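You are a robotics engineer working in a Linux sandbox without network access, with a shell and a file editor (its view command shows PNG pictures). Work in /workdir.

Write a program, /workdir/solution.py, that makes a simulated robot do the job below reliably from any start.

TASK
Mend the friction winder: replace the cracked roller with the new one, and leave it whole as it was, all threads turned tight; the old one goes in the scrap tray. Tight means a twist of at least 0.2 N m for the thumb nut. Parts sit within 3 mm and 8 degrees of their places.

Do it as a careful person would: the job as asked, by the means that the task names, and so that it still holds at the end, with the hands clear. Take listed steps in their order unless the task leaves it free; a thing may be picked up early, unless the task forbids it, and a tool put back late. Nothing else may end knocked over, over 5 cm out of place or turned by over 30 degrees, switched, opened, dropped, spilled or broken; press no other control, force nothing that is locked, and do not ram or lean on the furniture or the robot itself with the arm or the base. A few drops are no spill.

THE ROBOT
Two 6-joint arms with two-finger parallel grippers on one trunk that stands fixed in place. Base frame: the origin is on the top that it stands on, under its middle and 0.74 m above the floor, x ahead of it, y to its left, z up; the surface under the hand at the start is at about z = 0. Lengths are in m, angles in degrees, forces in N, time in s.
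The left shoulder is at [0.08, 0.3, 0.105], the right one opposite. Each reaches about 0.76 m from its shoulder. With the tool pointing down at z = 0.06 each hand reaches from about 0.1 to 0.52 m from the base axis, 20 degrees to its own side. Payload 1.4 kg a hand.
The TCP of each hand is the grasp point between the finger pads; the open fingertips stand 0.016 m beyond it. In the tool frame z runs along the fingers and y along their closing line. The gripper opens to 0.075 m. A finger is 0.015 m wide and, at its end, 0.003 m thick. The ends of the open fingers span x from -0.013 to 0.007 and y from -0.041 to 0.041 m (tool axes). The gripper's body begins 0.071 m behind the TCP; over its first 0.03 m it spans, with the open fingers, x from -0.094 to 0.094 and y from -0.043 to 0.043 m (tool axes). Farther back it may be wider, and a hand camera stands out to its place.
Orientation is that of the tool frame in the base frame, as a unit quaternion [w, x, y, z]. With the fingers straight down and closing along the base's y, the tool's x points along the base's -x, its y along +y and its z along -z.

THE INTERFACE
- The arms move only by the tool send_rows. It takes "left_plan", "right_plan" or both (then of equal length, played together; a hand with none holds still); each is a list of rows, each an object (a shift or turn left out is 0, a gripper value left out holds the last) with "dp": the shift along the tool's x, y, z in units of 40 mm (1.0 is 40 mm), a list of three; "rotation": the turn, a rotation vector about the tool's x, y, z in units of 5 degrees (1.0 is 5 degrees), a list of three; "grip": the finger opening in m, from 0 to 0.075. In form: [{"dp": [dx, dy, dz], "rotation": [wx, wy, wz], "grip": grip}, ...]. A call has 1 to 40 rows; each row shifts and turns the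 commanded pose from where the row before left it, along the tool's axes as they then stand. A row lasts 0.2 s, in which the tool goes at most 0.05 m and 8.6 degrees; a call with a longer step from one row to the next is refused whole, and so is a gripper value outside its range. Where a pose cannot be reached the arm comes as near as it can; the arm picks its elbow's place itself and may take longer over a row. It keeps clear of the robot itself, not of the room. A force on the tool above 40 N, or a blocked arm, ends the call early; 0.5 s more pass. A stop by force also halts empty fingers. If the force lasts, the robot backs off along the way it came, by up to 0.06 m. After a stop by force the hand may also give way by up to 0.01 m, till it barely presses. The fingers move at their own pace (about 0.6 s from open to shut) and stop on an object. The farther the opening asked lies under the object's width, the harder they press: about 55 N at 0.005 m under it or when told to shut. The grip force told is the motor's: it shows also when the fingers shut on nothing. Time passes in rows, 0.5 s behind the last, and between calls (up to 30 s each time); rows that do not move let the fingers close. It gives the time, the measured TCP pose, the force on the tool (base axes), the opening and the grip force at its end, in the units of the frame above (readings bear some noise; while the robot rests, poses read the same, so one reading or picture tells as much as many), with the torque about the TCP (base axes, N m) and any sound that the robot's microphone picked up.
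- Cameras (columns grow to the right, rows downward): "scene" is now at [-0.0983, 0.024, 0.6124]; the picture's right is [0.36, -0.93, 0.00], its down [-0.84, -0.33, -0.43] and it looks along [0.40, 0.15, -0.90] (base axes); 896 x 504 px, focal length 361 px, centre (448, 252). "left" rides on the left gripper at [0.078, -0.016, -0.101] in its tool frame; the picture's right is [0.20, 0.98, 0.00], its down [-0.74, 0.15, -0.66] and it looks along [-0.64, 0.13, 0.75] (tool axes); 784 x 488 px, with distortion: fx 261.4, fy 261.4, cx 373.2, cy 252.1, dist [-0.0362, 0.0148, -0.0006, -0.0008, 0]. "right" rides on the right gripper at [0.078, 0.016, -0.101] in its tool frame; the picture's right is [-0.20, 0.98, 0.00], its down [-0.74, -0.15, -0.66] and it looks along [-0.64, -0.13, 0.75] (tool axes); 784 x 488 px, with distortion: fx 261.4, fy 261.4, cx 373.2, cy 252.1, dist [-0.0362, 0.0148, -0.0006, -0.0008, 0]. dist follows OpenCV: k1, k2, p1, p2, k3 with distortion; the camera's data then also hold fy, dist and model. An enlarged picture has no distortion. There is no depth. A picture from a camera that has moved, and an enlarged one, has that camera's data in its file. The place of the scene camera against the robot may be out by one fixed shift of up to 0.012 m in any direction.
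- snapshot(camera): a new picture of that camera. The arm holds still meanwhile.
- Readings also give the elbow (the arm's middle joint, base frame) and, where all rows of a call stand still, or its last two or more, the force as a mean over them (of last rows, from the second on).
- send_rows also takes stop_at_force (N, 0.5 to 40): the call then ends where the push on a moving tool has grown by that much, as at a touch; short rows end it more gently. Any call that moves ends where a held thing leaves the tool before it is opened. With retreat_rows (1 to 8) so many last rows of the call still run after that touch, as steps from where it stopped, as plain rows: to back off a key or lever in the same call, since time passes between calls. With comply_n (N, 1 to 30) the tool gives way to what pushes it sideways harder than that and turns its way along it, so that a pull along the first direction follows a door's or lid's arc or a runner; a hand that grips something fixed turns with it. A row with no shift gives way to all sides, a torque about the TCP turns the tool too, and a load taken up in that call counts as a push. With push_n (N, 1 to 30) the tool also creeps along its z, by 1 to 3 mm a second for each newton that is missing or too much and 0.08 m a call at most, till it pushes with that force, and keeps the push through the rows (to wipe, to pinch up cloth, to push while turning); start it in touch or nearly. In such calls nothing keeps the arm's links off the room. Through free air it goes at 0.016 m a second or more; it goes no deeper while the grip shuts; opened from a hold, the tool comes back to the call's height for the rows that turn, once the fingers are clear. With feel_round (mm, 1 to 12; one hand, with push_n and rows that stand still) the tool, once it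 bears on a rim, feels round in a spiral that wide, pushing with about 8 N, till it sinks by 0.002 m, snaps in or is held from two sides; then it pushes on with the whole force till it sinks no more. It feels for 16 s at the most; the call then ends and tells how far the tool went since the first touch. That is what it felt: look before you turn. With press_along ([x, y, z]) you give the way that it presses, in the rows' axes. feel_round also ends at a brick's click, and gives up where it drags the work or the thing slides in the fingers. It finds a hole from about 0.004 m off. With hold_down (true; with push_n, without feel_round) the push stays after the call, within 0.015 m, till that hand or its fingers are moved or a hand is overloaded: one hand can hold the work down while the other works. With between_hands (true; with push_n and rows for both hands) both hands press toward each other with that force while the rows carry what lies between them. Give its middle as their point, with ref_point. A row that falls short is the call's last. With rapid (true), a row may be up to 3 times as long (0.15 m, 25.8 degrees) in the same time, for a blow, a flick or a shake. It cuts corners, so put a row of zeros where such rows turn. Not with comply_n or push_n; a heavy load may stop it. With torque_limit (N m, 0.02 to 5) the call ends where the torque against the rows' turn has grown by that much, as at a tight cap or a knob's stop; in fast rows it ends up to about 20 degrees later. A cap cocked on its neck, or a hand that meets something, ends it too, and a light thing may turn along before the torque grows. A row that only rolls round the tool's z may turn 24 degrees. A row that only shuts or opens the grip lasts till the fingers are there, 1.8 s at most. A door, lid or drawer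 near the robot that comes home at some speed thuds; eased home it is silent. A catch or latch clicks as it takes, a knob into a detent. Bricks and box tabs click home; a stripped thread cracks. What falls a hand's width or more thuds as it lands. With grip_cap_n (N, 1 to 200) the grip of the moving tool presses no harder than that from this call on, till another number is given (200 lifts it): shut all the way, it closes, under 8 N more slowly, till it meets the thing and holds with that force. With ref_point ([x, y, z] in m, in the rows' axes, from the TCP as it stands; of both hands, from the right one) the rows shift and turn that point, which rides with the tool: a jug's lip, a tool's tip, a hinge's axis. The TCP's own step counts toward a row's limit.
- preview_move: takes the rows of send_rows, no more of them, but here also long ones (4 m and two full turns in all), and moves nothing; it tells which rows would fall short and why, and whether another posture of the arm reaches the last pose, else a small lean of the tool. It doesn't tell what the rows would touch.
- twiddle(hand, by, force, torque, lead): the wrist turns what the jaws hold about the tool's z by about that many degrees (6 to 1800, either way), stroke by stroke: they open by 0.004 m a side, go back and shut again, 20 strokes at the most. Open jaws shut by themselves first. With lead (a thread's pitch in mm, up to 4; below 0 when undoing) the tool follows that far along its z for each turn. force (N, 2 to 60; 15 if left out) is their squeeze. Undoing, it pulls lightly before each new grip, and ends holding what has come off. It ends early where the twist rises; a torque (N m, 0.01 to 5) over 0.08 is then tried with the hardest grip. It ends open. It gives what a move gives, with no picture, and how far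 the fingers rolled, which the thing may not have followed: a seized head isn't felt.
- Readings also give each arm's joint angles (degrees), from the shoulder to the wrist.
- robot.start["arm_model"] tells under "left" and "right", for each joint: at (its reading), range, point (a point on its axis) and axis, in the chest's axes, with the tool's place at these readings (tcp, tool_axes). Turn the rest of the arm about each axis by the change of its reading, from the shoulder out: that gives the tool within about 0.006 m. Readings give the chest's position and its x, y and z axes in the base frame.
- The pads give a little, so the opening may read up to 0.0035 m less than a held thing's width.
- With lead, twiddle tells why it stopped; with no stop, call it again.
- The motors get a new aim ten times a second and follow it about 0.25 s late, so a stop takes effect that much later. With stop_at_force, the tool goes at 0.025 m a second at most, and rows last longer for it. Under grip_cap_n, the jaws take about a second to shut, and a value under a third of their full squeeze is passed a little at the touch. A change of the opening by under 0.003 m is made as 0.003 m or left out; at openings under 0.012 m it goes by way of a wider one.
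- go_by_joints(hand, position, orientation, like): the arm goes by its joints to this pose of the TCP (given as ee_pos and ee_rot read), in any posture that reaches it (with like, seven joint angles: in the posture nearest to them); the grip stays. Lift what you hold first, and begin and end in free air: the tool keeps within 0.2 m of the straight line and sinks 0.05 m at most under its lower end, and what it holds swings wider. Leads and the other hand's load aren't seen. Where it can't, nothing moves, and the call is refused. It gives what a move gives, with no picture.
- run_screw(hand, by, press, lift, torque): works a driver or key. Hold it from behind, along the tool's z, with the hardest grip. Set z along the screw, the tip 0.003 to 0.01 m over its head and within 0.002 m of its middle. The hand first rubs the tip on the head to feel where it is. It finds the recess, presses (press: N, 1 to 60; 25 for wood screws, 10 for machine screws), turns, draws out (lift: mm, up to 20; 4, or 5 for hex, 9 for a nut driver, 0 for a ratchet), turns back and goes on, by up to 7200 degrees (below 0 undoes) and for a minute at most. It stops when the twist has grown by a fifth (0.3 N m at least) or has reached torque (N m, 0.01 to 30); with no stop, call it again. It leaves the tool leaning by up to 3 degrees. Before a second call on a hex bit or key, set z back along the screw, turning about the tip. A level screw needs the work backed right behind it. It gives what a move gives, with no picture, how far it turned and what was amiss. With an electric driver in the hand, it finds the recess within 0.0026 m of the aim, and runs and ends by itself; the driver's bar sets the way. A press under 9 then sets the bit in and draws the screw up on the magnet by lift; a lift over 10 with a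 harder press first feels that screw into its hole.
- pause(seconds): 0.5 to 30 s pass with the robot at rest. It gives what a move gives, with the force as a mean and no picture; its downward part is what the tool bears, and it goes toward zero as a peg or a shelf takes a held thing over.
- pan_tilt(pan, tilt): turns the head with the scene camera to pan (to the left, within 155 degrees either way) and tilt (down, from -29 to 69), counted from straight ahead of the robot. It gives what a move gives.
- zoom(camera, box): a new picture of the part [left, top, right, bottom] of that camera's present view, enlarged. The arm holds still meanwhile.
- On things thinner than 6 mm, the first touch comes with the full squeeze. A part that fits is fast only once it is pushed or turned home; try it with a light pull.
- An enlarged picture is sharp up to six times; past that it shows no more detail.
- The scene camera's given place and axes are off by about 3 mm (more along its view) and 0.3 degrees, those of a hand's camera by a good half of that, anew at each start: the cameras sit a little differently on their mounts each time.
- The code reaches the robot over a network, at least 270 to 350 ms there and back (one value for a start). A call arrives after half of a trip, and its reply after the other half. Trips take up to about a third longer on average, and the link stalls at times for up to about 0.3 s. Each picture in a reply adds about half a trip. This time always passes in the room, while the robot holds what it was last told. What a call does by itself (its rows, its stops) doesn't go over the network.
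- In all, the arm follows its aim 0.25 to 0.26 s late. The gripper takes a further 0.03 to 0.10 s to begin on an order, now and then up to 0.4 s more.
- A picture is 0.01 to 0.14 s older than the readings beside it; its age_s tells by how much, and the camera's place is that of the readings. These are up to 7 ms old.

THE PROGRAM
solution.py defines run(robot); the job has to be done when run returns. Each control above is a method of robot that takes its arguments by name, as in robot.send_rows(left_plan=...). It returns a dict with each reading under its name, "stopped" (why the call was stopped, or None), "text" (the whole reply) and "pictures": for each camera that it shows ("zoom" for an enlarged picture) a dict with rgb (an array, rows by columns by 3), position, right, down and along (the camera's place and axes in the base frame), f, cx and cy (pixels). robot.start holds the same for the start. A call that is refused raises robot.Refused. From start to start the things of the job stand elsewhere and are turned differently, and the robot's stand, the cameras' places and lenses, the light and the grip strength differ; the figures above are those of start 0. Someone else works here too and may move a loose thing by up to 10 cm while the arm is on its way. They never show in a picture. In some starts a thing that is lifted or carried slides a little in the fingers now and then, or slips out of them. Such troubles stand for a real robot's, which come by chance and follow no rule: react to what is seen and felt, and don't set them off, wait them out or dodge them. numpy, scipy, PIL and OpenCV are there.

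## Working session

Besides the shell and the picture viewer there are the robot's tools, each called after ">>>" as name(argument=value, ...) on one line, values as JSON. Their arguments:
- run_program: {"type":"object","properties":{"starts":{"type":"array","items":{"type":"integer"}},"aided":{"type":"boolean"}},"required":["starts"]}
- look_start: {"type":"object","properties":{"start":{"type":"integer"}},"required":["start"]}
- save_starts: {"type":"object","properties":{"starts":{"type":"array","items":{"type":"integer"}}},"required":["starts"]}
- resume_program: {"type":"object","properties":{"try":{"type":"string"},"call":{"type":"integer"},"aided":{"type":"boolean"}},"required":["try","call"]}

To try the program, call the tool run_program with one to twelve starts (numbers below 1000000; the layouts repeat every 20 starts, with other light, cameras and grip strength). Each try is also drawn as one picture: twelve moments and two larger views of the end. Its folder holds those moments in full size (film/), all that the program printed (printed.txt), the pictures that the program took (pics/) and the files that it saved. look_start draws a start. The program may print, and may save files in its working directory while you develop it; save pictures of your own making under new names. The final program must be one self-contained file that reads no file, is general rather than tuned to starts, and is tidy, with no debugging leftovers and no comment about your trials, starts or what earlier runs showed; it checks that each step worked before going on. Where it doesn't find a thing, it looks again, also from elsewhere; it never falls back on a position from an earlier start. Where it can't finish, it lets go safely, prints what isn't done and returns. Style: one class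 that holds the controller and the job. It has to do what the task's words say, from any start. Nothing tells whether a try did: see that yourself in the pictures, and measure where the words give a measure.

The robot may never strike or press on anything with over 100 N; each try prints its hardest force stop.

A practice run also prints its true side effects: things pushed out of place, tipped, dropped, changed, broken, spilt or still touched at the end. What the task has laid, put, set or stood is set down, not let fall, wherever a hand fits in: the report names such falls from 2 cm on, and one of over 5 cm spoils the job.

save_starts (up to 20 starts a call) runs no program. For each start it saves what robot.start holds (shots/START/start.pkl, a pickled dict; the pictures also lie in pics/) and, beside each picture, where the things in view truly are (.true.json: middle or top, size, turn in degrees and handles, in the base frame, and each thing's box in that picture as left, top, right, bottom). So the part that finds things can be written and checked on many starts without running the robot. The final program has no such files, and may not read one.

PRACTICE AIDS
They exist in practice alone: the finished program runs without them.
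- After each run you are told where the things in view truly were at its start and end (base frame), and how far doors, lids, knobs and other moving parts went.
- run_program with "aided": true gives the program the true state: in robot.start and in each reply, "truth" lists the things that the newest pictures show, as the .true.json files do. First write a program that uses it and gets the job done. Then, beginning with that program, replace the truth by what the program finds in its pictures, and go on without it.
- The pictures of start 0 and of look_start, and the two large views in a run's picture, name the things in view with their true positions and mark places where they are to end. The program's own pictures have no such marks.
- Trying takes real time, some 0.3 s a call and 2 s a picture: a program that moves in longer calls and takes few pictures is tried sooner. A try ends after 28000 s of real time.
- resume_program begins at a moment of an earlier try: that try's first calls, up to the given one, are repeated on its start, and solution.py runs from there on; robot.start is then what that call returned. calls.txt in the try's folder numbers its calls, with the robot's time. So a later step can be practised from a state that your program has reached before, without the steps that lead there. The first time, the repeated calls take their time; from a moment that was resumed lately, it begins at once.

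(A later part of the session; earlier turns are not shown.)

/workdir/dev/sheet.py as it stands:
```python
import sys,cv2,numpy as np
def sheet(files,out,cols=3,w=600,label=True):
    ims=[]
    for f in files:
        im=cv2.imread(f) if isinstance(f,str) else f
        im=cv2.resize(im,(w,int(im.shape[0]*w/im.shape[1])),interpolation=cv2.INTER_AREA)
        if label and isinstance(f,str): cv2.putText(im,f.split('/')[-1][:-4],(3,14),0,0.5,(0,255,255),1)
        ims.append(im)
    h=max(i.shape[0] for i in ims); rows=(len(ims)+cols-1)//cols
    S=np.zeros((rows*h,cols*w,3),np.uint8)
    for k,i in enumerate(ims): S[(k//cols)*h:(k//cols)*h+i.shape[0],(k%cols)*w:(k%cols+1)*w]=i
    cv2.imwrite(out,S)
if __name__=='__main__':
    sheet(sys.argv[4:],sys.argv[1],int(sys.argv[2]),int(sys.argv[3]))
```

>>> run_program(starts=[100,101,102,105,106,108,110,112,113,114,116,117])

```text
start 100: the program ran to its end; ended at 1439 s after 754 calls; force stops 0; side effects: none; picture: runs/034_start100/film.png
truly, at the start (base frame, m): drive wheel middle [0.27, 0.17, 0.04], turned -90.0 degrees; new roller middle [0.205, 0.355, 0.015], turned -102.0 degrees; bridge bar middle [0.27, 0.14, 0.044], turned -90.0 degrees; thumb nut middle [0.27, 0.242, 0.056], turned -90.0 degrees; thumb nut middle [0.27, 0.038, 0.056], turned -90.0 degrees; winder crank middle [0.27, 0.184, 0.077], turned -90.0 degrees; yarn cone middle [0.27, 0.096, 0.086], turned -90.0 degrees; winder scrap top [0.236, -0.122, 0.004], turned -67.0 degrees; yellow t-shirt middle [0.428, -0.386, 0.032], its own corners (two of the hem, then the upper outer ends) [[0.349, -0.39, 0.001], [0.421, -0.382, 0.001], [0.477, -0.484, 0.001], [0.373, -0.309, 0.001]], the middle of its top edge [0.512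, -0.408, 0.005], 20% lying open; leaflet middle [0.53, 0.368, 0.133], turned -90.0 degrees; winder base middle [0.27, 0.14, 0.032], turned -90.0 degrees; spares tray middle [0.205, 0.355, 0.006], turned -102.0 degrees; scrap tray middle [0.236, -0.122, 0.014], turned -67.0 degrees
truly, at the end (base frame, m): drive wheel middle [0.268, 0.169, 0.04], turned -88.0 degrees; bridge bar middle [0.268, 0.138, 0.044], turned -89.0 degrees; thumb nut middle [0.267, 0.241, 0.056], turned 70.0 degrees; thumb nut middle [0.27, 0.037, 0.056], turned 66.0 degrees; winder crank middle [0.268, 0.183, 0.077], turned -90.0 degrees; yarn cone middle [0.269, 0.095, 0.086], turned -90.0 degrees; cracked roller middle [0.24, -0.127, 0.015], turned -67.0 degrees; winder scrap top [0.236, -0.122, 0.004], turned -67.0 degrees; spares tray middle [0.205, 0.355, 0.006], turned -102.0 degrees; yellow t-shirt middle [0.428, -0.386, 0.032], its own corners (two of the hem, then the upper outer ends) [[0.349, -0.39, 0.001], [0.421, -0.382, 0.001], [0.477, -0.484, 0.001], [0.373, -0.309, 0.001]], the middle of its top edge [0.512, -0.408, 0.005], 20% lying open; leaflet middle [0.53, 0.368, 0.133], turned -90.0 degrees; winder base middle [0.268, 0.139, 0.032], turned -89.0 degrees
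The winder is mended.

start 101: the program ran to its end; ended at 1358 s after 717 calls; force stops 0; side effects: none; picture: runs/034_start101/film.png
truly, at the start (base frame, m): drive wheel middle [0.27, 0.22, 0.04], turned -90.0 degrees; bridge bar middle [0.27, 0.19, 0.044], turned -90.0 degrees; thumb nut middle [0.27, 0.292, 0.056], turned -90.0 degrees; thumb nut middle [0.27, 0.088, 0.056], turned -90.0 degrees; winder crank middle [0.27, 0.234, 0.077], turned -90.0 degrees; yarn cone middle [0.27, 0.146, 0.086], turned -90.0 degrees; winder scrap top [0.267, -0.075, 0.004], turned -97.0 degrees; yellow t-shirt middle [0.428, -0.336, 0.032], its own corners (two of the hem, then the upper outer ends) [[0.349, -0.34, 0.001], [0.421, -0.332, 0.001], [0.477, -0.434, 0.001], [0.373, -0.259, 0.001]], the middle of its top edge [0.512, -0.358, 0.005], 20% lying open; winder base middle [0.27, 0.19, 0.032], turned -90.0 degrees; leaflet middle [0.536, 0.485, 0.133], turned -93.0 degrees; spares tray middle [0.199, 0.416, 0.006], turned -98.0 degrees; scrap tray middle [0.267, -0.075, 0.014], turned -97.0 degrees; yarn guide middle [0.787, 0.342, 0.224], slid to -0.0 (shut 0.0, open 0.012)
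truly, at the end (base frame, m): drive wheel middle [0.271, 0.22, 0.04], turned -91.0 degrees; bridge bar middle [0.271, 0.19, 0.044], turned -91.0 degrees; thumb nut middle [0.272, 0.292, 0.056], turned 56.0 degrees; thumb nut middle [0.269, 0.089, 0.056], turned 115.0 degrees; winder crank middle [0.271, 0.234, 0.077], turned -91.0 degrees; yarn cone middle [0.27, 0.147, 0.086], turned 165.0 degrees; cracked roller middle [0.272, -0.079, 0.015], turned -60.0 degrees; winder scrap top [0.267, -0.075, 0.004], turned -97.0 degrees; spares tray middle [0.199, 0.416, 0.006], turned -98.0 degrees; yellow t-shirt middle [0.428, -0.336, 0.032], its own corners (two of the hem, then the upper outer ends) [[0.349, -0.34, 0.001], [0.421, -0.332, 0.001], [0.477, -0.434, 0.001], [0.373, -0.259, 0.001]], the middle of its top edge [0.512, -0.358, 0.005], 20% lying open; winder base middle [0.271, 0.19, 0.032], turned -91.0 degrees; leaflet middle [0.536, 0.485, 0.133], turned -93.0 degrees
truly, parts that move: yarn guide slides from 0 (shut) to 12 (open) mm: -0 at the start, -0 to -0 on the way, -0 at the end
The winder is mended.

start 102: the program ran to its end; ended at 1414 s after 734 calls; force stops 0; side effects: none; picture: runs/034_start102/film.png
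truly, at the start (base frame, m): drive wheel middle [0.27, 0.17, 0.04], turned -90.0 degrees; new roller middle [0.236, 0.369, 0.015], turned -116.0 degrees; bridge bar middle [0.27, 0.14, 0.044], turned -90.0 degrees; thumb nut middle [0.27, 0.242, 0.056], turned -90.0 degrees; thumb nut middle [0.27, 0.038, 0.056], turned -90.0 degrees; winder crank middle [0.27, 0.184, 0.077], turned -90.0 degrees; yarn cone middle [0.27, 0.096, 0.086], turned -90.0 degrees; winder scrap top [0.279, -0.128, 0.004], turned -119.0 degrees; yellow t-shirt middle [0.428, -0.386, 0.032], its own corners (two of the hem, then the upper outer ends) [[0.349, -0.39, 0.001], [0.421, -0.382, 0.001], [0.477, -0.484, 0.001], [0.373, -0.309, 0.001]], the middle of its top edge [0.512, -0.408, 0.005], 20% lying open; leaflet middle [0.53, 0.301, 0.133], turned -87.0 degrees; spares tray middle [0.236, 0.369, 0.006], turned -116.0 degrees; winder base middle [0.27, 0.14, 0.032], turned -90.0 degrees; scrap tray middle [0.279, -0.128, 0.014], turned -119.0 degrees
truly, at the end (base frame, m): drive wheel middle [0.268, 0.167, 0.04], turned -88.0 degrees; bridge bar middle [0.268, 0.138, 0.044], turned -89.0 degrees; thumb nut middle [0.266, 0.239, 0.056], turned 73.0 degrees; thumb nut middle [0.27, 0.036, 0.056], turned 82.0 degrees; winder crank middle [0.268, 0.181, 0.077], turned -90.0 degrees; yarn cone middle [0.269, 0.094, 0.086], turned -90.0 degrees; cracked roller middle [0.285, -0.134, 0.015], turned -61.0 degrees; winder scrap top [0.279, -0.128, 0.004], turned -119.0 degrees; spares tray middle [0.236, 0.369, 0.006], turned -116.0 degrees; yellow t-shirt middle [0.428, -0.386, 0.032], its own corners (two of the hem, then the upper outer ends) [[0.349, -0.39, 0.001], [0.421, -0.382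, 0.001], [0.477, -0.484, 0.001], [0.373, -0.309, 0.001]], the middle of its top edge [0.512, -0.408, 0.005], 20% lying open; winder base middle [0.268, 0.137, 0.032], turned -89.0 degrees
The winder is mended.

start 105: the program ran to its end; ended at 1385 s after 742 calls; force stops 0; side effects: none; picture: runs/034_start105/film.png
truly, at the start (base frame, m): drive wheel middle [0.27, 0.17, 0.04], turned -90.0 degrees; new roller middle [0.221, 0.35, 0.015], turned -97.0 degrees; bridge bar middle [0.27, 0.14, 0.044], turned -90.0 degrees; thumb nut middle [0.27, 0.242, 0.056], turned -90.0 degrees; thumb nut middle [0.27, 0.038, 0.056], turned -90.0 degrees; winder crank middle [0.27, 0.184, 0.077], turned -90.0 degrees; yarn cone middle [0.27, 0.096, 0.086], turned -90.0 degrees; cracked roller middle [0.27, 0.097, 0.025], turned -90.0 degrees; winder scrap top [0.19, -0.07, 0.004], turned 141.0 degrees; yellow t-shirt middle [0.428, -0.386, 0.032], its own corners (two of the hem, then the upper outer ends) [[0.349, -0.39, 0.001], [0.421, -0.382, 0.001], [0.477, -0.484, 0.001], [0.373, -0.309, 0.001]], the middle of its top edge [0.512, -0.408, 0.005], 20% lying open; leaflet middle [0.531, 0.419, 0.133], turned -89.0 degrees; spares tray middle [0.221, 0.35, 0.006], turned -97.0 degrees; winder base middle [0.27, 0.14, 0.032], turned -90.0 degrees; scrap tray middle [0.19, -0.07, 0.014], turned 141.0 degrees
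truly, at the end (base frame, m): drive wheel middle [0.27, 0.17, 0.04], turned -89.0 degrees; bridge bar middle [0.271, 0.139, 0.044], turned -90.0 degrees; thumb nut middle [0.271, 0.242, 0.056], turned 66.0 degrees; thumb nut middle [0.27, 0.038, 0.056], turned 78.0 degrees; winder crank middle [0.27, 0.184, 0.077], turned -90.0 degrees; yarn cone middle [0.27, 0.096, 0.086], turned -90.0 degrees; cracked roller middle [0.195, -0.074, 0.015], turned -69.0 degrees; winder scrap top [0.19, -0.07, 0.004], turned 141.0 degrees; spares tray middle [0.221, 0.35, 0.006], turned -97.0 degrees; yellow t-shirt middle [0.428, -0.386, 0.032], its own corners (two of the hem, then the upper outer ends) [[0.349, -0.39, 0.001], [0.421, -0.382, 0.001], [0.477, -0.484, 0.001], [0.373, -0.309, 0.001]], the middle of its top edge [0.512, -0.408, 0.005], 20% lying open; leaflet middle [0.531, 0.419, 0.133], turned -89.0 degrees; winder base middle [0.27, 0.14, 0.032], turned -90.0 degrees
The winder is mended.

start 106: the program ran to its end; ended at 1214 s after 554 calls; force stops 0; side effects: none; picture: runs/034_start106/film.png
truly, at the start (base frame, m): drive wheel middle [0.27, 0.17, 0.04], turned -90.0 degrees; bridge bar middle [0.27, 0.14, 0.044], turned -90.0 degrees; thumb nut middle [0.27, 0.242, 0.056], turned -90.0 degrees; thumb nut middle [0.27, 0.038, 0.056], turned -90.0 degrees; winder crank middle [0.27, 0.184, 0.077], turned -90.0 degrees; yarn cone middle [0.27, 0.096, 0.086], turned -90.0 degrees; winder scrap top [0.252, -0.106, 0.004], turned -64.0 degrees; yellow t-shirt middle [0.428, -0.386, 0.032], its own corners (two of the hem, then the upper outer ends) [[0.349, -0.39, 0.001], [0.421, -0.382, 0.001], [0.477, -0.484, 0.001],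 [0.373, -0.309, 0.001]], the middle of its top edge [0.512, -0.408, 0.005], 20% lying open; leaflet middle [0.527, 0.351, 0.133], turned -92.0 degrees; winder base middle [0.27, 0.14, 0.032], turned -90.0 degrees; spares tray middle [0.198, 0.372, 0.006], turned -103.0 degrees; scrap tray middle [0.252, -0.106, 0.014], turned -64.0 degrees; yarn guide middle [0.787, 0.292, 0.224], slid to -0.0 (shut 0.0, open 0.012)
truly, at the end (base frame, m): drive wheel middle [0.269, 0.17, 0.04], turned -90.0 degrees; new roller middle [0.269, 0.096, 0.025], turned 117.0 degrees; bridge bar middle [0.269, 0.14, 0.044], turned -89.0 degrees; thumb nut middle [0.338, 0.31, 0.008], turned 87.0 degrees; thumb nut middle [0.106, -0.034, 0.008], turned 178.0 degrees; winder crank middle [0.284, 0.336, 0.022], turned -90.0 degrees; yarn cone middle [0.142, 0.101, 0.037], turned -120.0 degrees; cracked roller middle [0.257, -0.109, 0.015], turned -64.0 degrees; winder scrap top [0.252, -0.106, 0.004], turned -64.0 degrees; spares tray middle [0.198, 0.372, 0.006], turned -103.0 degrees; yellow t-shirt middle [0.428, -0.386, 0.032], its own corners (two of the hem, then the upper outer ends) [[0.349, -0.39, 0.001], [0.421, -0.382, 0.001], [0.477, -0.484, 0.001], [0.373, -0.309, 0.001]], the middle of its top edge [0.512, -0.408, 0.005], 20% lying open; leaflet middle [0.527, 0.351, 0.133], turned -92.0 degrees; winder base middle [0.269, 0.14, 0.032], turned -90.0 degrees
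truly, parts that move: yarn guide slides from 0 (shut) to 12 (open) mm: -0 at the start, -0 to -0 on the way, -0 at the end
Mishap: the cone-end nut has left the fingers.
Mishap: the cone-end nut wasn't found.
Mishap: the cone-end nut wasn't found.
Mishap: the cone-end nut wasn't found.
Mishap: there is no clear way for the hand.
Mishap: there is no clear way for the hand.
Mishap: there is no clear way for the hand.
Mishap: the cone-end nut isn't where it was.
Giving up, as the same step failed again and again. Not done: fit the cone-end nut, fit the crank-end nut, fit the crank, fit the cone

start 108: the program ran to its end; ended at 1432 s after 728 calls; force stops 0; side effects: none; picture: runs/034_start108/film.png
truly, at the start (base frame, m): drive wheel middle [0.22, 0.17, 0.04], turned -90.0 degrees; new roller middle [0.206, 0.351, 0.015], turned -77.0 degrees; bridge bar middle [0.22, 0.14, 0.044], turned -90.0 degrees; thumb nut middle [0.22, 0.242, 0.056], turned -90.0 degrees; thumb nut middle [0.22, 0.038, 0.056], turned -90.0 degrees; winder crank middle [0.22, 0.184, 0.077], turned -90.0 degrees; yarn cone middle [0.22, 0.096, 0.086], turned -90.0 degrees; winder scrap top [0.198, -0.114, 0.004], turned -109.0 degrees; yellow t-shirt middle [0.378, -0.386, 0.032], its own corners (two of the hem, then the upper outer ends) [[0.299, -0.39, 0.001], [0.371, -0.382, 0.001], [0.427, -0.484, 0.001], [0.323, -0.309, 0.001]], the middle of its top edge [0.462, -0.408, 0.005], 20% lying open; leaflet middle [0.528, 0.441, 0.133], turned -91.0 degrees; spares tray middle [0.206, 0.351, 0.006], turned -77.0 degrees; winder base middle [0.22, 0.14, 0.032], turned -90.0 degrees; scrap tray middle [0.198, -0.114, 0.014], turned -109.0 degrees; mini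 skein middle [0.81, -0.3, 0.037], turned -70.0 degrees
truly, at the end (base frame, m): drive wheel middle [0.219, 0.171, 0.04], turned -90.0 degrees; bridge bar middle [0.219, 0.141, 0.044], turned -90.0 degrees; thumb nut middle [0.219, 0.243, 0.056], turned 55.0 degrees; thumb nut middle [0.22, 0.039, 0.056], turned 56.0 degrees; winder crank middle [0.219, 0.185, 0.077], turned -90.0 degrees; yarn cone middle [0.219, 0.097, 0.086], turned -90.0 degrees; cracked roller middle [0.2, -0.119, 0.015], turned -70.0 degrees; winder scrap top [0.198, -0.114, 0.004], turned -109.0 degrees; spares tray middle [0.206, 0.351, 0.006], turned -77.0 degrees; yellow t-shirt middle [0.378, -0.386, 0.032], its own corners (two of the hem, then the upper outer ends) [[0.299, -0.39, 0.001], [0.371, -0.382, 0.001], [0.427, -0.484, 0.001], [0.323, -0.309, 0.001]], the middle of its top edge [0.462, -0.408, 0.005], 20% lying open; winder base middle [0.219, 0.141, 0.032], turned -90.0 degrees; leaflet middle [0.528, 0.441, 0.133], turned -91.0 degrees; scrap tray middle [0.198, -0.114, 0.014], turned -109.0 degrees
Mishap: the bar has left the fingers.
The winder is mended.

start 110: the program ran to its end; ended at 1479 s after 765 calls; force stops 0; side effects: none; picture: runs/034_start110/film.png
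truly, at the start (base frame, m): drive wheel middle [0.27, 0.22, 0.04], turned -90.0 degrees; bridge bar middle [0.27, 0.19, 0.044], turned -90.0 degrees; thumb nut middle [0.27, 0.292, 0.056], turned -90.0 degrees; thumb nut middle [0.27, 0.088, 0.056], turned -90.0 degrees; winder crank middle [0.27, 0.234, 0.077], turned -90.0 degrees; yarn cone middle [0.27, 0.146, 0.086], turned -90.0 degrees; cracked roller middle [0.27, 0.147, 0.025], turned -90.0 degrees; winder scrap top [0.285, -0.076, 0.004], turned -84.0 degrees; yellow t-shirt middle [0.428, -0.336, 0.032], its own corners (two of the hem, then the upper outer ends) [[0.349, -0.34, 0.001], [0.421, -0.332, 0.001], [0.477, -0.434, 0.001], [0.373, -0.259, 0.001]], the middle of its top edge [0.512, -0.358, 0.005], 20% lying open; leaflet middle [0.553, 0.36, 0.133], turned -85.0 degrees; winder base middle [0.27, 0.19, 0.032], turned -90.0 degrees; spares tray middle [0.216, 0.415, 0.006], turned -112.0 degrees; scrap tray middle [0.285, -0.076, 0.014], turned -84.0 degrees
truly, at the end (base frame, m): drive wheel middle [0.271, 0.22, 0.04], turned -90.0 degrees; bridge bar middle [0.271, 0.191, 0.044], turned -91.0 degrees; thumb nut middle [0.272, 0.293, 0.056], turned 42.0 degrees; thumb nut middle [0.269, 0.089, 0.056], turned 55.0 degrees; winder crank middle [0.272, 0.234, 0.077], turned -92.0 degrees; yarn cone middle [0.27, 0.147, 0.086], turned -88.0 degrees; cracked roller middle [0.29, -0.079, 0.015], turned -59.0 degrees; winder scrap top [0.285, -0.076, 0.004], turned -84.0 degrees; spares tray middle [0.216, 0.416, 0.006], turned -111.0 degrees; yellow t-shirt middle [0.428, -0.336, 0.032], its own corners (two of the hem, then the upper outer ends) [[0.349, -0.34, 0.001], [0.421, -0.332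, 0.001], [0.477, -0.434, 0.001], [0.373, -0.259, 0.001]], the middle of its top edge [0.512, -0.358, 0.005], 20% lying open; winder base middle [0.271, 0.191, 0.032], turned -91.0 degrees
The winder is mended.

start 112: the program ran to its end; ended at 1611 s after 675 calls; force stops 0; side effects: none; picture: runs/034_start112/film.png
truly, at the start (base frame, m): drive wheel middle [0.27, 0.17, 0.04], turned -90.0 degrees; new roller middle [0.222, 0.361, 0.015], turned -107.0 degrees; bridge bar middle [0.27, 0.14, 0.044], turned -90.0 degrees; thumb nut middle [0.27, 0.242, 0.056], turned -90.0 degrees; thumb nut middle [0.27, 0.038, 0.056], turned -90.0 degrees; winder crank middle [0.27, 0.184, 0.077], turned -90.0 degrees; yarn cone middle [0.27, 0.096, 0.086], turned -90.0 degrees; winder scrap top [0.275, -0.125, 0.004], turned -110.0 degrees; yellow t-shirt middle [0.428, -0.386, 0.032], its own corners (two of the hem, then the upper outer ends) [[0.349, -0.39, 0.001], [0.421, -0.382, 0.001], [0.477, -0.484, 0.001], [0.373, -0.309, 0.001]], the middle of its top edge [0.512, -0.408, 0.005], 20% lying open; leaflet middle [0.534, 0.397, 0.133], turned -94.0 degrees; spares tray middle [0.222, 0.361, 0.006], turned -107.0 degrees; winder base middle [0.27, 0.14, 0.032], turned -90.0 degrees; scrap tray middle [0.275, -0.125, 0.014], turned -110.0 degrees
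truly, at the end (base frame, m): 
Mishap: the cone-end nut isn't where it was.
Mishap: the cone-end nut has left the fingers.
Mishap: the cone-end nut wasn't found.
Mishap: the cone-end nut wasn't found.
Mishap: the cone-end nut wasn't found.
Mishap: the cone-end nut wasn't found.
Mishap: the cone-end nut wasn't found.
Mishap: the cone-end nut wasn't found.
Giving up, as the same step failed again and again. Not done: fit the cone-end nut, fit the crank-end nut, fit the crank, fit the cone

start 113: the program ran to its end; ended at 1618 s after 800 calls; force stops 0; side effects: none; picture: runs/034_start113/film.png
truly, at the start (base frame, m): drive wheel middle [0.27, 0.17, 0.04], turned -90.0 degrees; new roller middle [0.228, 0.384, 0.015], turned -126.0 degrees; bridge bar middle [0.27, 0.14, 0.044], turned -90.0 degrees; thumb nut middle [0.27, 0.242, 0.056], turned -90.0 degrees; thumb nut middle [0.27, 0.038, 0.056], turned -90.0 degrees; winder crank middle [0.27, 0.184, 0.077], turned -90.0 degrees; yarn cone middle [0.27, 0.096, 0.086], turned -90.0 degrees; winder scrap top [0.233, -0.109, 0.004], turned -96.0 degrees; yellow t-shirt middle [0.428, -0.386, 0.032], its own corners (two of the hem, then the upper outer ends) [[0.349, -0.39, 0.001], [0.421, -0.382, 0.001], [0.477, -0.484, 0.001], [0.373, -0.309, 0.001]], the middle of its top edge [0.512, -0.408, 0.005], 20% lying open; leaflet middle [0.528, 0.425, 0.133], turned -98.0 degrees; spares tray middle [0.228, 0.384, 0.006], turned -126.0 degrees; winder base middle [0.27, 0.14, 0.032], turned -90.0 degrees; scrap tray middle [0.233, -0.109, 0.014], turned -96.0 degrees
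truly, at the end (base frame, m): drive wheel middle [0.27, 0.169, 0.04], turned -90.0 degrees; bridge bar middle [0.27, 0.139, 0.044], turned -90.0 degrees; thumb nut middle [0.27, 0.241, 0.056], turned 69.0 degrees; thumb nut middle [0.27, 0.037, 0.056], turned -91.0 degrees; winder crank middle [0.271, 0.183, 0.077], turned -92.0 degrees; yarn cone middle [0.27, 0.096, 0.086], turned -90.0 degrees; cracked roller middle [0.237, -0.114, 0.015], turned -65.0 degrees; winder scrap top [0.233, -0.112, 0.004], turned -94.0 degrees; spares tray middle [0.228, 0.384, 0.006], turned -126.0 degrees; yellow t-shirt middle [0.428, -0.386, 0.032], its own corners (two of the hem, then the upper outer ends) [[0.349, -0.39, 0.001], [0.421, -0.382, 0.001], [0.477, -0.484, 0.001], [0.373, -0.309, 0.001]], the middle of its top edge [0.512, -0.408, 0.005], 20% lying open; leaflet middle [0.528, 0.425, 0.133], turned -98.0 degrees; winder base middle [0.27, 0.139, 0.032], turned -90.0 degrees
Mishap: the cone-end nut has left the fingers.
Mishap: the cone-end nut isn't where it was.
The winder is mended.

start 114: the program ran to its end; ended at 1641 s after 802 calls; force stops 0; side effects: none; picture: runs/034_start114/film.png
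truly, at the start (base frame, m): drive wheel middle [0.27, 0.07, 0.04], turned -90.0 degrees; new roller middle [0.276, 0.262, 0.015], turned -122.0 degrees; bridge bar middle [0.27, 0.04, 0.044], turned -90.0 degrees; thumb nut middle [0.27, 0.142, 0.056], turned -90.0 degrees; thumb nut middle [0.27, -0.062, 0.056], turned -90.0 degrees; winder crank middle [0.27, 0.084, 0.077], turned -90.0 degrees; yarn cone middle [0.27, -0.004, 0.086], turned -90.0 degrees; winder scrap top [0.287, -0.201, 0.004], turned -54.0 degrees; leaflet middle [0.53, 0.242, 0.133], turned -86.0 degrees; spares tray middle [0.276, 0.262, 0.006], turned -122.0 degrees; scrap tray middle [0.287, -0.201, 0.014], turned -54.0 degrees; yellow t-shirt middle [0.428, -0.486, 0.032], its own corners (two of the hem, then the upper outer ends) [[0.349, -0.49, 0.001], [0.421, -0.482, 0.001], [0.477, -0.584, 0.001], [0.373, -0.409, 0.001]], the middle of its top edge [0.512, -0.508, 0.005], 20% lying open; winder base middle [0.27, 0.04, 0.032], turned -90.0 degrees; yarn guide middle [0.787, 0.192, 0.224], slid to -0.0 (shut 0.0, open 0.012)
truly, at the end (base frame, m): drive wheel middle [0.271, 0.07, 0.04], turned -91.0 degrees; bridge bar middle [0.27, 0.04, 0.044], turned -90.0 degrees; thumb nut middle [0.271, 0.142, 0.056], turned 56.0 degrees; thumb nut middle [0.27, -0.062, 0.056], turned 101.0 degrees; winder crank middle [0.271, 0.084, 0.077], turned -91.0 degrees; yarn cone middle [0.27, -0.004, 0.086], turned -76.0 degrees; cracked roller middle [0.298, -0.217, 0.015], turned -64.0 degrees; winder scrap top [0.287, -0.201, 0.004], turned -54.0 degrees; yellow t-shirt middle [0.428, -0.486, 0.032], its own corners (two of the hem, then the upper outer ends) [[0.349, -0.49, 0.001],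 [0.421, -0.482, 0.001], [0.477, -0.584, 0.001], [0.373, -0.409, 0.001]], the middle of its top edge [0.512, -0.508, 0.005], 20% lying open; spares tray middle [0.276, 0.261, 0.006], turned -122.0 degrees; scrap tray middle [0.287, -0.201, 0.014], turned -54.0 degrees
truly, parts that move: yarn guide slides from 0 (shut) to 12 (open) mm: -0 at the start, -0 to -0 on the way, -0 at the end
Mishap: something lies where the cracked roller was to go.
Mishap: the cone-end nut isn't where it was.
The winder is mended.

start 116: the program ran to its end; ended at 1445 s after 729 calls; force stops 0; side effects: none; picture: runs/034_start116/film.png
truly, at the start (base frame, m): drive wheel middle [0.22, 0.17, 0.04], turned -90.0 degrees; new roller middle [0.186, 0.366, 0.015], turned -95.0 degrees; bridge bar middle [0.22, 0.14, 0.044], turned -90.0 degrees; thumb nut middle [0.22, 0.242, 0.056], turned -90.0 degrees; thumb nut middle [0.22, 0.038, 0.056], turned -90.0 degrees; winder crank middle [0.22, 0.184, 0.077], turned -90.0 degrees; yarn cone middle [0.22, 0.096, 0.086], turned -90.0 degrees; winder scrap top [0.157, -0.132, 0.004], turned -70.0 degrees; yellow t-shirt middle [0.378, -0.386, 0.032], its own corners (two of the hem, then the upper outer ends) [[0.299, -0.39, 0.001], [0.371, -0.382, 0.001], [0.427, -0.484, 0.001], [0.323, -0.309, 0.001]], the middle of its top edge [0.462, -0.408, 0.005], 20% lying open; leaflet middle [0.48, 0.291, 0.133], turned -107.0 degrees; spares tray middle [0.186, 0.366, 0.006], turned -95.0 degrees; winder base middle [0.22, 0.14, 0.032], turned -90.0 degrees; scrap tray middle [0.157, -0.132, 0.014], turned -70.0 degrees; mini skein middle [0.81, -0.3, 0.037], turned -70.0 degrees
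truly, at the end (base frame, m): drive wheel middle [0.219, 0.17, 0.04], turned -90.0 degrees; new roller middle [0.219, 0.097, 0.025], turned 125.0 degrees; bridge bar middle [0.218, 0.14, 0.044], turned -89.0 degrees; thumb nut middle [0.218, 0.242, 0.056], turned 71.0 degrees; thumb nut middle [0.22, 0.038, 0.056], turned 61.0 degrees; winder crank middle [0.219, 0.184, 0.077], turned -90.0 degrees; yarn cone middle [0.219, 0.097, 0.086], turned -105.0 degrees; cracked roller middle [0.16, -0.138, 0.015], turned -77.0 degrees; winder scrap top [0.157, -0.132, 0.004], turned -70.0 degrees; spares tray middle [0.186, 0.366, 0.006], turned -95.0 degrees; yellow t-shirt middle [0.378, -0.386, 0.032], its own corners (two of the hem, then the upper outer ends) [[0.299, -0.39, 0.001], [0.371, -0.382, 0.001], [0.427, -0.484, 0.001], [0.323, -0.309, 0.001]], the middle of its top edge [0.462, -0.408, 0.005], 20% lying open; scrap tray middle [0.157, -0.132, 0.014], turned -70.0 degrees; winder base middle [0.219, 0.14, 0.032], turned -90.0 degrees; leaflet middle [0.48, 0.291, 0.133], turned -107.0 degrees
The winder is mended.

start 117: the program ran to its end; ended at 1671 s after 811 calls; force stops 0; side effects: none; picture: runs/034_start117/film.png
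truly, at the start (base frame, m): drive wheel middle [0.27, 0.17, 0.04], turned -90.0 degrees; new roller middle [0.268, 0.359, 0.015], turned -70.0 degrees; bridge bar middle [0.27, 0.14, 0.044], turned -90.0 degrees; thumb nut middle [0.27, 0.242, 0.056], turned -90.0 degrees; thumb nut middle [0.27, 0.038, 0.056], turned -90.0 degrees; winder crank middle [0.27, 0.184, 0.077], turned -90.0 degrees; yarn cone middle [0.27, 0.096, 0.086], turned -90.0 degrees; winder scrap top [0.238, -0.109, 0.004], turned -81.0 degrees; yellow t-shirt middle [0.428, -0.386, 0.032], its own corners (two of the hem, then the upper outer ends) [[0.349, -0.39, 0.001], [0.421, -0.382, 0.001], [0.477, -0.484, 0.001], [0.373, -0.309, 0.001]], the middle of its top edge [0.512, -0.408, 0.005], 20% lying open; leaflet middle [0.517, 0.359, 0.133], turned -92.0 degrees; spares tray middle [0.268, 0.359, 0.006], turned -70.0 degrees; winder base middle [0.27, 0.14, 0.032], turned -90.0 degrees; scrap tray middle [0.238, -0.109, 0.014], turned -81.0 degrees
truly, at the end (base frame, m): drive wheel middle [0.27, 0.169, 0.04], turned -89.0 degrees; bridge bar middle [0.27, 0.139, 0.044], turned -89.0 degrees; thumb nut middle [0.268, 0.241, 0.056], turned -109.0 degrees; thumb nut middle [0.273, 0.037, 0.056], turned -115.0 degrees; winder crank middle [0.27, 0.183, 0.077], turned -89.0 degrees; yarn cone middle [0.271, 0.096, 0.086], turned -105.0 degrees; cracked roller middle [0.244, -0.118, 0.015], turned -65.0 degrees; winder scrap top [0.239, -0.114, 0.004], turned -80.0 degrees; spares tray middle [0.268, 0.359, 0.006], turned -70.0 degrees; yellow t-shirt middle [0.428, -0.386, 0.032], its own corners (two of the hem, then the upper outer ends) [[0.349, -0.39, 0.001], [0.421, -0.382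, 0.001], [0.477, -0.484, 0.001], [0.373, -0.309, 0.001]], the middle of its top edge [0.512, -0.408, 0.005], 20% lying open; leaflet middle [0.517, 0.359, 0.133], turned -92.0 degrees; winder base middle [0.271, 0.139, 0.032], turned -89.0 degrees
Mishap: the cone-end nut has left the fingers.
Mishap: there is no clear way for the hand.
The winder is mended.
```

```bash
cd /workdir; for s in 106 112 113 117 108; do r=runs/034_start$s; n=$(grep -n "has left the fingers" $r/log.txt | head -1 | cut -d: -f1); echo == $s; sed -n "$((n-9)),$((n))p" $r/log.txt | cut -c1-230; done
```

```text
== 106
      . 434 t842 n1 [ -84.2 -149.8   18.1] y-75.0 l0.4 lag [-0.8 -0.3  1.5 -0.2  0.  -0. ] Fz -0 Tz -0.05 w39.4 
      . 435 t843 n1 [ -85.3 -149.2   18.3] y-75.0 l0.6 lag [ 0.3 -0.9  1.3 -0.4 -0.1 -0. ] Fz -1 Tz -0.04 w39.4 
      . 436 t844 n1 [ -85.5 -150.2   18.3] y-75.0 l0.4 lag [ 0.5  0.1  1.3 -0.2 -0.3 -0.1] Fz -1 Tz -0.06 w39.4 
      . 437 t846 n2 [ -85.5 -149.9   18.2] y-75.0 l0.5 lag [ 0.  -0.3  0.1 -0.1  0.1  0. ] Fz -1 Tz -0.02 w24.3 
      . 438 t847 n2 [ -85.9 -149.7   31.1] y-75.0 l0.5 lag [ 0.4 -0.2  2.1  0.  -0.2 -0. ] Fz -2 Tz -0.03 w24.3 
  check_grasp  a v88 0.64 n84 [-0.1 -0.  -0.8 -0.2 -0.  -0. ] s v88 0.65 n86 [ 0.3 -0.  -1.2 -0.5  0.4 -0. ] 
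 screw_on cone-end nut
  line_up cone-end nut
      . 440 t851 n30 [ -81.8 -146.5   94.2] y-65.9 l0.2 lag [ 0.  0.  0. -0. -0.  0.] Fz -0 Tz -0.06 w0.0 ['stopped in row 6 (left hand): the held thing left the tool; the commanded pose is now the measured one']
MISHAP the cone-end nut has left the fingers
== 112
   locate cone-end nut True s v100 0.63 n105 [-0.6 -0.5  0.3  0.2  0.4 -0. ] 
      . 478 t928 n3 [-114.9 -117.7   28.5] y-66.8 l0.7 lag [-0.9 -0.4  0.1  0.   0.  -0.1] Fz 2 Tz 0.01 w40.0 
      . 479 t929 n3 [-116.7 -118.3   20.8] y-66.9 l0.8 lag [ 0.9  0.1 -0.3 -0.  -0.1  0.1] Fz 0 Tz -0.04 w40.0 
      . 480 t930 n2 [-117.4 -117.6   19.7] y-67.0 l1.0 lag [ 0.7 -0.6  1.1 -0.  -0.3  0.1] Fz 1 Tz 0.02 w24.4 
      . 481 t932 n2 [-117.9 -115.3   28.2] y-67.0 l1.4 lag [ 0.7 -2.2  6.4 -0.5 -0.2 -0. ] Fz -2 Tz -0.04 w24.4 
  check_grasp  a v101 0.58 n86 [ 0.6 -0.1 -0.2 -0.1  0.3  0. ] s v101 0.57 n87 [ 0.8 -0.1 -0.5 -0.3  0.6  0. ] 
 screw_on cone-end nut
  line_up cone-end nut
      . 483 t934 n28 [-114.1 -116.7   94.9] y-62.3 l1.3 lag [ 0.  0.  0.  0.  0. -0.] Fz -2 Tz -0.05 w0.0 ['stopped in row 5 (left hand): the held thing left the tool; the commanded pose is now the measured one']
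MISHAP the cone-end nut has left the fingers
== 113
   locate cone-end nut True s v87 0.59 n105 [-0.1  0.3  0.3  0.3  0.3  0. ] 
      . 443 t856 n3 [ -89.8 -144.4   29.3] y-75.3 l0.4 lag [-0.1  0.1 -1.5  0.1  0.1  0.3] Fz 1 Tz -0.01 w39.4 
      . 444 t857 n3 [ -89.5 -144.7   18.8] y-74.9 l0.6 lag [-0.4  0.5  1.  -0.1 -0.  -0.1] Fz 0 Tz -0.01 w39.4 
      . 445 t859 n2 [ -89.7 -144.6   17.9] y-74.8 l0.8 lag [ 0.3 -0.1  0.9 -0.2 -0.  -0.1] Fz 3 Tz -0.05 w24.3 
      . 446 t860 n2 [ -90.6 -142.    25.9] y-74.8 l1.7 lag [ 1.  -2.6  7.  -0.9 -0.3 -0. ] Fz -1 Tz 0.01 w24.3 
  check_grasp  a v88 0.50 n87 [-0.3  0.  -0.2 -0.   0.5 -0. ] s v88 0.49 n88 [-0.1 -0.  -0.5 -0.   0.8  0. ] 
 screw_on cone-end nut
  line_up cone-end nut
      . 448 t864 n30 [ -85.6 -138.    93.5] y-62.0 l1.0 lag [ 0.  0.  0.  0. -0.  0.] Fz 0 Tz 0.03 w0.0 ['stopped in row 6 (left hand): the held thing left the tool; the commanded pose is now the measured one']
MISHAP the cone-end nut has left the fingers
== 117
      . 445 t851 n1 [ -83.5 -153.1   20.7] y-75.0 l0.6 lag [-0.9  2.  -0.9  0.2 -0.  -0. ] Fz 0 Tz 0.03 w39.5 
      . 446 t852 n1 [ -85.  -152.2   19.7] y-75.0 l0.7 lag [ 0.6  1.1  0.1  0.2 -0.   0. ] Fz 1 Tz 0.01 w39.5 
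      . 447 t853 n1 [ -83.9 -151.3   19.4] y-75.0 l0.7 lag [-0.5  0.2  0.4 -0.  -0.   0. ] Fz 0 Tz 0.02 w39.5 
      . 448 t854 n2 [ -84.2 -150.8   18.8] y-75.1 l0.8 lag [ 0.3 -0.5  0.5 -0.2 -0.   0.1] Fz 1 Tz -0.04 w24.3 
      . 449 t855 n2 [ -85.2 -147.6   30. ] y-75.0 l1.7 lag [ 1.  -3.1  3.6 -0.8 -0.4 -0.1] Fz -2 Tz -0.01 w24.3 
  check_grasp  a v89 0.56 n87 [ 0.2 -0.  -0.6 -0.3  0.4 -0. ] s v89 0.56 n86 [ 0.5 -0.1 -1.  -0.5  0.7  0. ] 
 screw_on cone-end nut
  line_up cone-end nut
      . 451 t859 n30 [ -84.2 -146.7   93.6] y-70.9 l1.2 lag [ 0.  0.  0. -0. -0. -0.] Fz 0 Tz -0.05 w0.0 ['stopped in row 5 (left hand): the held thing left the tool; the commanded pose is now the measured one']
MISHAP the cone-end nut has left the fingers
== 108
      . 291 t594 n2 [-0.9 -4.1 68.2] y-90.2 l0.5 lag [ 1.  -0.1  3.7 -0.4 -0.1  0.2] Fz -2 Tz -0.04 w29.4 
      . 292 t596 n2 [-0.6 -4.2 73.6] y-90.2 l0.4 lag [ 0.7  0.1  3.2 -0.3 -0.   0.2] Fz -3 Tz -0.01 w29.4 
      . 293 t597 n2 [-0.9 -4.2 78. ] y-90.2 l0.4 lag [ 1.1  0.1  3.8 -0.2  0.1  0.2] Fz -2 Tz 0.00 w29.4 
      . 294 t598 n2 [-0.2 -4.7 83.2] y-90.2 l0.5 lag [ 0.3  0.5  3.7 -0.4  0.1  0.2] Fz -3 Tz -0.02 w29.4 
      . 295 t600 n2 [-0.4 -4.5 88.1] y-90.1 l0.3 lag [ 0.5  0.4  3.7 -0.2  0.2  0.1] Fz -3 Tz -0.01 w29.4 
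      . 296 t601 n1 [ 0.7 -6.2 87.7] y-90.1 l0.5 lag [-1.1  1.7  0.3  0.2  0.2 -0. ] Fz -1 Tz 0.00 w29.4 
  take_bearings True a v52 0.96 n483 [-0.8 -0.2 -0.5  0.5  0.   0.2] 
 check_grasp  a v53 0.98 n307 [-1.2 -0.3  0.3 -0.6 -0.   0.3] 
      . 299 t605 n16 [ 31.3 -12.6 109.4] y-87.1 l1.0 lag [0. 0. 0. 0. 0. 0.] Fz 0 Tz 0.03 w0.0 ['stopped in row 4 (left hand): the held thing left the tool; the commanded pose is now the measured one']
MISHAP the bar has left the fingers
```

```bash
cd /workdir; r=runs/034_start106; python3 dev/sheet.py pics/s.png 3 520 $r/v086.png $r/v087.png $r/v088.png $r/v089.png $r/v090.png $r/v091.png; n=$(grep -n "has left the fingers" $r/log.txt | head -1 | cut -d: -f1); sed -n "$((n)),$((n+75))p" $r/log.txt | cut -c1-170
```

```text
MISHAP the cone-end nut has left the fingers
recover
      . 441 t853 n4 [ -81.9 -146.8  136.9] y-65.9 l4.7 lag [ 0.1  0.3  2.3 -0.3 -0.3  0. ] Fz -1 Tz 0.04 w0.0 
      . 442 t857 n17 [  1.6  60.  170.8] y-15.6 l5.5 lag [-1.5  0.  -0.7  0.5  0.4  0.1] Fz 1 Tz 0.03 w50.3 
 take_bearings True a v89 0.93 n1409 [-0.1  1.6 -0.3  0.1 -0.1  0.1] 
fit cone-end nut
 fetch cone-end nut
  seek cone-end nut
      . 444 t862 n14 [-104.1  -90.8  190.5] y-66.8 l9.9 lag [ 0.1 -1.4 -0.4  0.1 -0.4 -0.9] Fz -1 Tz 0.01 w75.0 
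   take_bearings True a v90 0.94 n1014 [ 0.4 -1.8  1.3  0.1  0.   0.2] 
   find_tray False True v91 [490. 203.] 87
      . 447 t865 n2 [-102.3  -91.4  234.8] y-67.1 l19.7 lag [-0.1  1.2  1.8 -0.4 -0.1  0.5] Fz -5 Tz 0.00 w75.0 
      . 448 t873 n35 [-145.3  389.3  171.4] y74.5 l5.0 lag [-1.7 -0.9 -1.4  0.1  0.5  0.4] Fz 0 Tz -0.04 w75.0 
      . 450 t878 n19 [ 52.5 229.5 187.9] y15.1 l9.6 lag [ 1.9 -1.1  2.   0.3 -0.3 -0.2] Fz -0 Tz 0.00 w75.0 
   take_bearings False a v93 0.98 n47 [-0.8 -0.2 -0.1  0.  -0.3  0.1] 
   find_tray False False v94 [490. 203.] 87
      . 453 t884 n17 [ 15.6   3.4 188.5] y-34.8 l9.7 lag [-1.2 -0.4  1.5 -0.2 -0.2 -0.2] Fz -2 Tz -0.02 w75.0 
   take_bearings True a v95 0.94 n1205 [-0.4 -0.  -0.8 -0.   0.   0.1] 
   find_tray False False v96 [490. 203.] 87
      . 456 t890 n13 [-113.9  -96.5  189.7] y-70.0 l9.9 lag [-0.9  0.5  0.3 -0.1  0.1 -0. ] Fz -1 Tz 0.03 w75.0 
   take_bearings True a v97 0.94 n961 [ 0.  -0.1  0.5  0.1 -0.1 -0.1] 
   find_tray False True v98 [490. 192.] 87
      . 459 t898 n31 [-14.3 348.3 189.7] y44.6 l9.8 lag [-1.3  1.4  0.3  0.3 -0.1  0.3] Fz -4 Tz -0.07 w75.0 
   take_bearings False a v99 0.00 n0 [0. 0. 0. 0. 0. 0.] s v99 0.00 n0 [0. 0. 0. 0. 0. 0.] 
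   find_tray False False v100 [490. 192.] 87
MISHAP the cone-end nut wasn't found
recover
      . 462 t901 n4 [-14.9 348.3 230.8] y44.6 l18.9 lag [ 0.7  0.1  3.7  0.5 -0.7 -0. ] Fz 1 Tz -0.04 w75.0 
      . 463 t907 n22 [  1.   62.7 172.5] y-15.5 l5.7 lag [-0.9 -2.7 -2.4 -0.2  0.8  0. ] Fz 0 Tz 0.03 w50.0 
 take_bearings True a v101 0.93 n1406 [ 0.5  0.6 -0.3 -0.1  0.1  0. ] 
fit cone-end nut
 fetch cone-end nut
  seek cone-end nut
      . 465 t912 n14 [-102.3  -91.7  187.8] y-67.1 l9.8 lag [-1.6 -0.4  2.2 -0.2 -0.1 -0.6] Fz 0 Tz 0.05 w75.0 
   take_bearings True a v102 0.94 n999 [-0.4 -0.5  0.4  0.1 -0.1  0. ] 
   find_tray False True v103 [490. 201.] 87
      . 468 t915 n2 [-102.6  -92.8  232. ] y-67.5 l19.4 lag [ 0.5  1.6  1.1 -0.3 -0.2  0.5] Fz -2 Tz 0.06 w75.0 
      . 469 t923 n34 [-144.2  387.7  171.6] y74.7 l5.0 lag [-2.8  0.8 -1.6  0.   0.2  0.2] Fz 3 Tz -0.04 w75.0 
      . 471 t928 n18 [ 51.2 229.3 187.7] y14.9 l9.6 lag [ 3.2 -0.8  2.2  0.3 -0.3  0. ] Fz -0 Tz 0.00 w75.0 
   take_bearings False a v105 0.97 n50 [-0.3  0.1 -0.  -0.1 -0.1  0.1] 
   find_tray False False v106 [490. 201.] 87
      . 474 t934 n17 [ 16.3   4.2 190.3] y-34.8 l10.0 lag [-1.8 -1.1 -0.3  0.  -0.1 -0.2] Fz -1 Tz 0.01 w75.0 
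   take_bearings True a v107 0.94 n1190 [-0.1 -0.  -0.6  0.   0.1  0.1] 
   find_tray False False v108 [490. 201.] 87
      . 477 t939 n13 [-113.5  -96.7  189.7] y-69.9 l10.3 lag [-1.3  0.8  0.4  0.3  0.  -0.1] Fz -0 Tz 0.00 w75.0 
   take_bearings True a v109 0.94 n958 [-0.1  0.   0.8  0.  -0.1 -0.1] 
   find_tray False True v110 [490. 191.] 87
      . 480 t948 n31 [-15.6 347.7 192.8] y44.8 l10.2 lag [-0.   2.  -2.8 -0.3  0.   0.2] Fz -2 Tz 0.00 w75.0 
   take_bearings False a v111 0.00 n0 [0. 0. 0. 0. 0. 0.] s v111 0.00 n0 [0. 0. 0. 0. 0. 0.] 
   find_tray False False v112 [490. 191.] 87
MISHAP the cone-end nut wasn't found
recover
      . 483 t951 n4 [-15.  347.5 233.2] y44.7 l19.3 lag [-0.5  0.3  4.5  0.7 -0.5  0.1] Fz -4 Tz -0.03 w75.0 
      . 484 t957 n22 [ -0.7  61.6 172.1] y-15.6 l5.4 lag [ 0.7 -1.6 -2.  -0.6  0.6  0.1] Fz 2 Tz -0.05 w50.0 
 take_bearings True a v113 0.93 n1407 [ 0.5  0.2 -0.4 -0.2  0.1  0.1] 
fit cone-end nut
 fetch cone-end nut
  seek cone-end nut
      . 486 t962 n14 [-101.2  -91.8  189.3] y-67.0 l10.1 lag [-2.7 -0.4  0.8  0.2 -0.1 -0.6] Fz -0 Tz 0.00 w75.0 
   take_bearings True a v114 0.94 n998 [-0.4 -0.4  0.3  0.1 -0.2 -0.1] 
   find_tray False True v115 [490. 202.] 87
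      . 489 t964 n2 [-101.3  -91.7  232.4] y-67.4 l19.5 lag [ 0.3  0.5  1.9 -0.4 -0.4  0.3] Fz 1 Tz -0.06 w75.0 
      . 490 t973 n35 [-146.8  387.2  170.9] y74.7 l5.2 lag [-0.2  1.3 -0.9 -0.1  0.4  0.2] Fz 2 Tz -0.01 w75.0 
      . 492 t978 n19 [ 53.4 229.8 188.1] y15.1 l9.5 lag [ 0.9 -1.4  1.8  0.4 -0.4 -0.2] Fz -1 Tz 0.00 w75.0 
   take_bearings False a v117 0.97 n44 [-0.1  0.4  0.1 -0.2 -0.   0.2] 
   find_tray False False v118 [490. 202.] 87
      . 495 t984 n17 [ 16.1   3.6 189.9] y-34.7 l10.2 lag [-1.7 -0.5  0.2  0.2  0.1 -0.3] Fz 1 Tz 0.03 w75.0 
   take_bearings True a v119 0.94 n1184 [-0.   0.4 -0.5 -0.   0.2  0.1] 
   find_tray False False v120 [490. 202.] 87
      . 498 t990 n13 [-114.9  -96.3  189.5] y-70.1 l9.9 lag [-0.   0.3  0.5 -0.1  0.2  0.1] Fz -0 Tz -0.01 w75.0 
   take_bearings True a v121 0.94 n961 [-0.3 -0.3  0.5  0.  -0.1 -0.1] 
   find_tray False True v122 [490. 192.] 87
      . 501 t998 n31 [-15.5 348.7 190.9] y44.9 l10.1 lag [-0.1  1.  -0.9 -0.2 -0.1  0.1] Fz 0 Tz -0.01 w75.0 
   take_bearings False a v123 0.00 n0 [0. 0. 0. 0. 0. 0.] s v123 0.00 n0 [0. 0. 0. 0. 0. 0.] 
   find_tray False False v124 [490. 192.] 87
MISHAP the cone-end nut wasn't found
```

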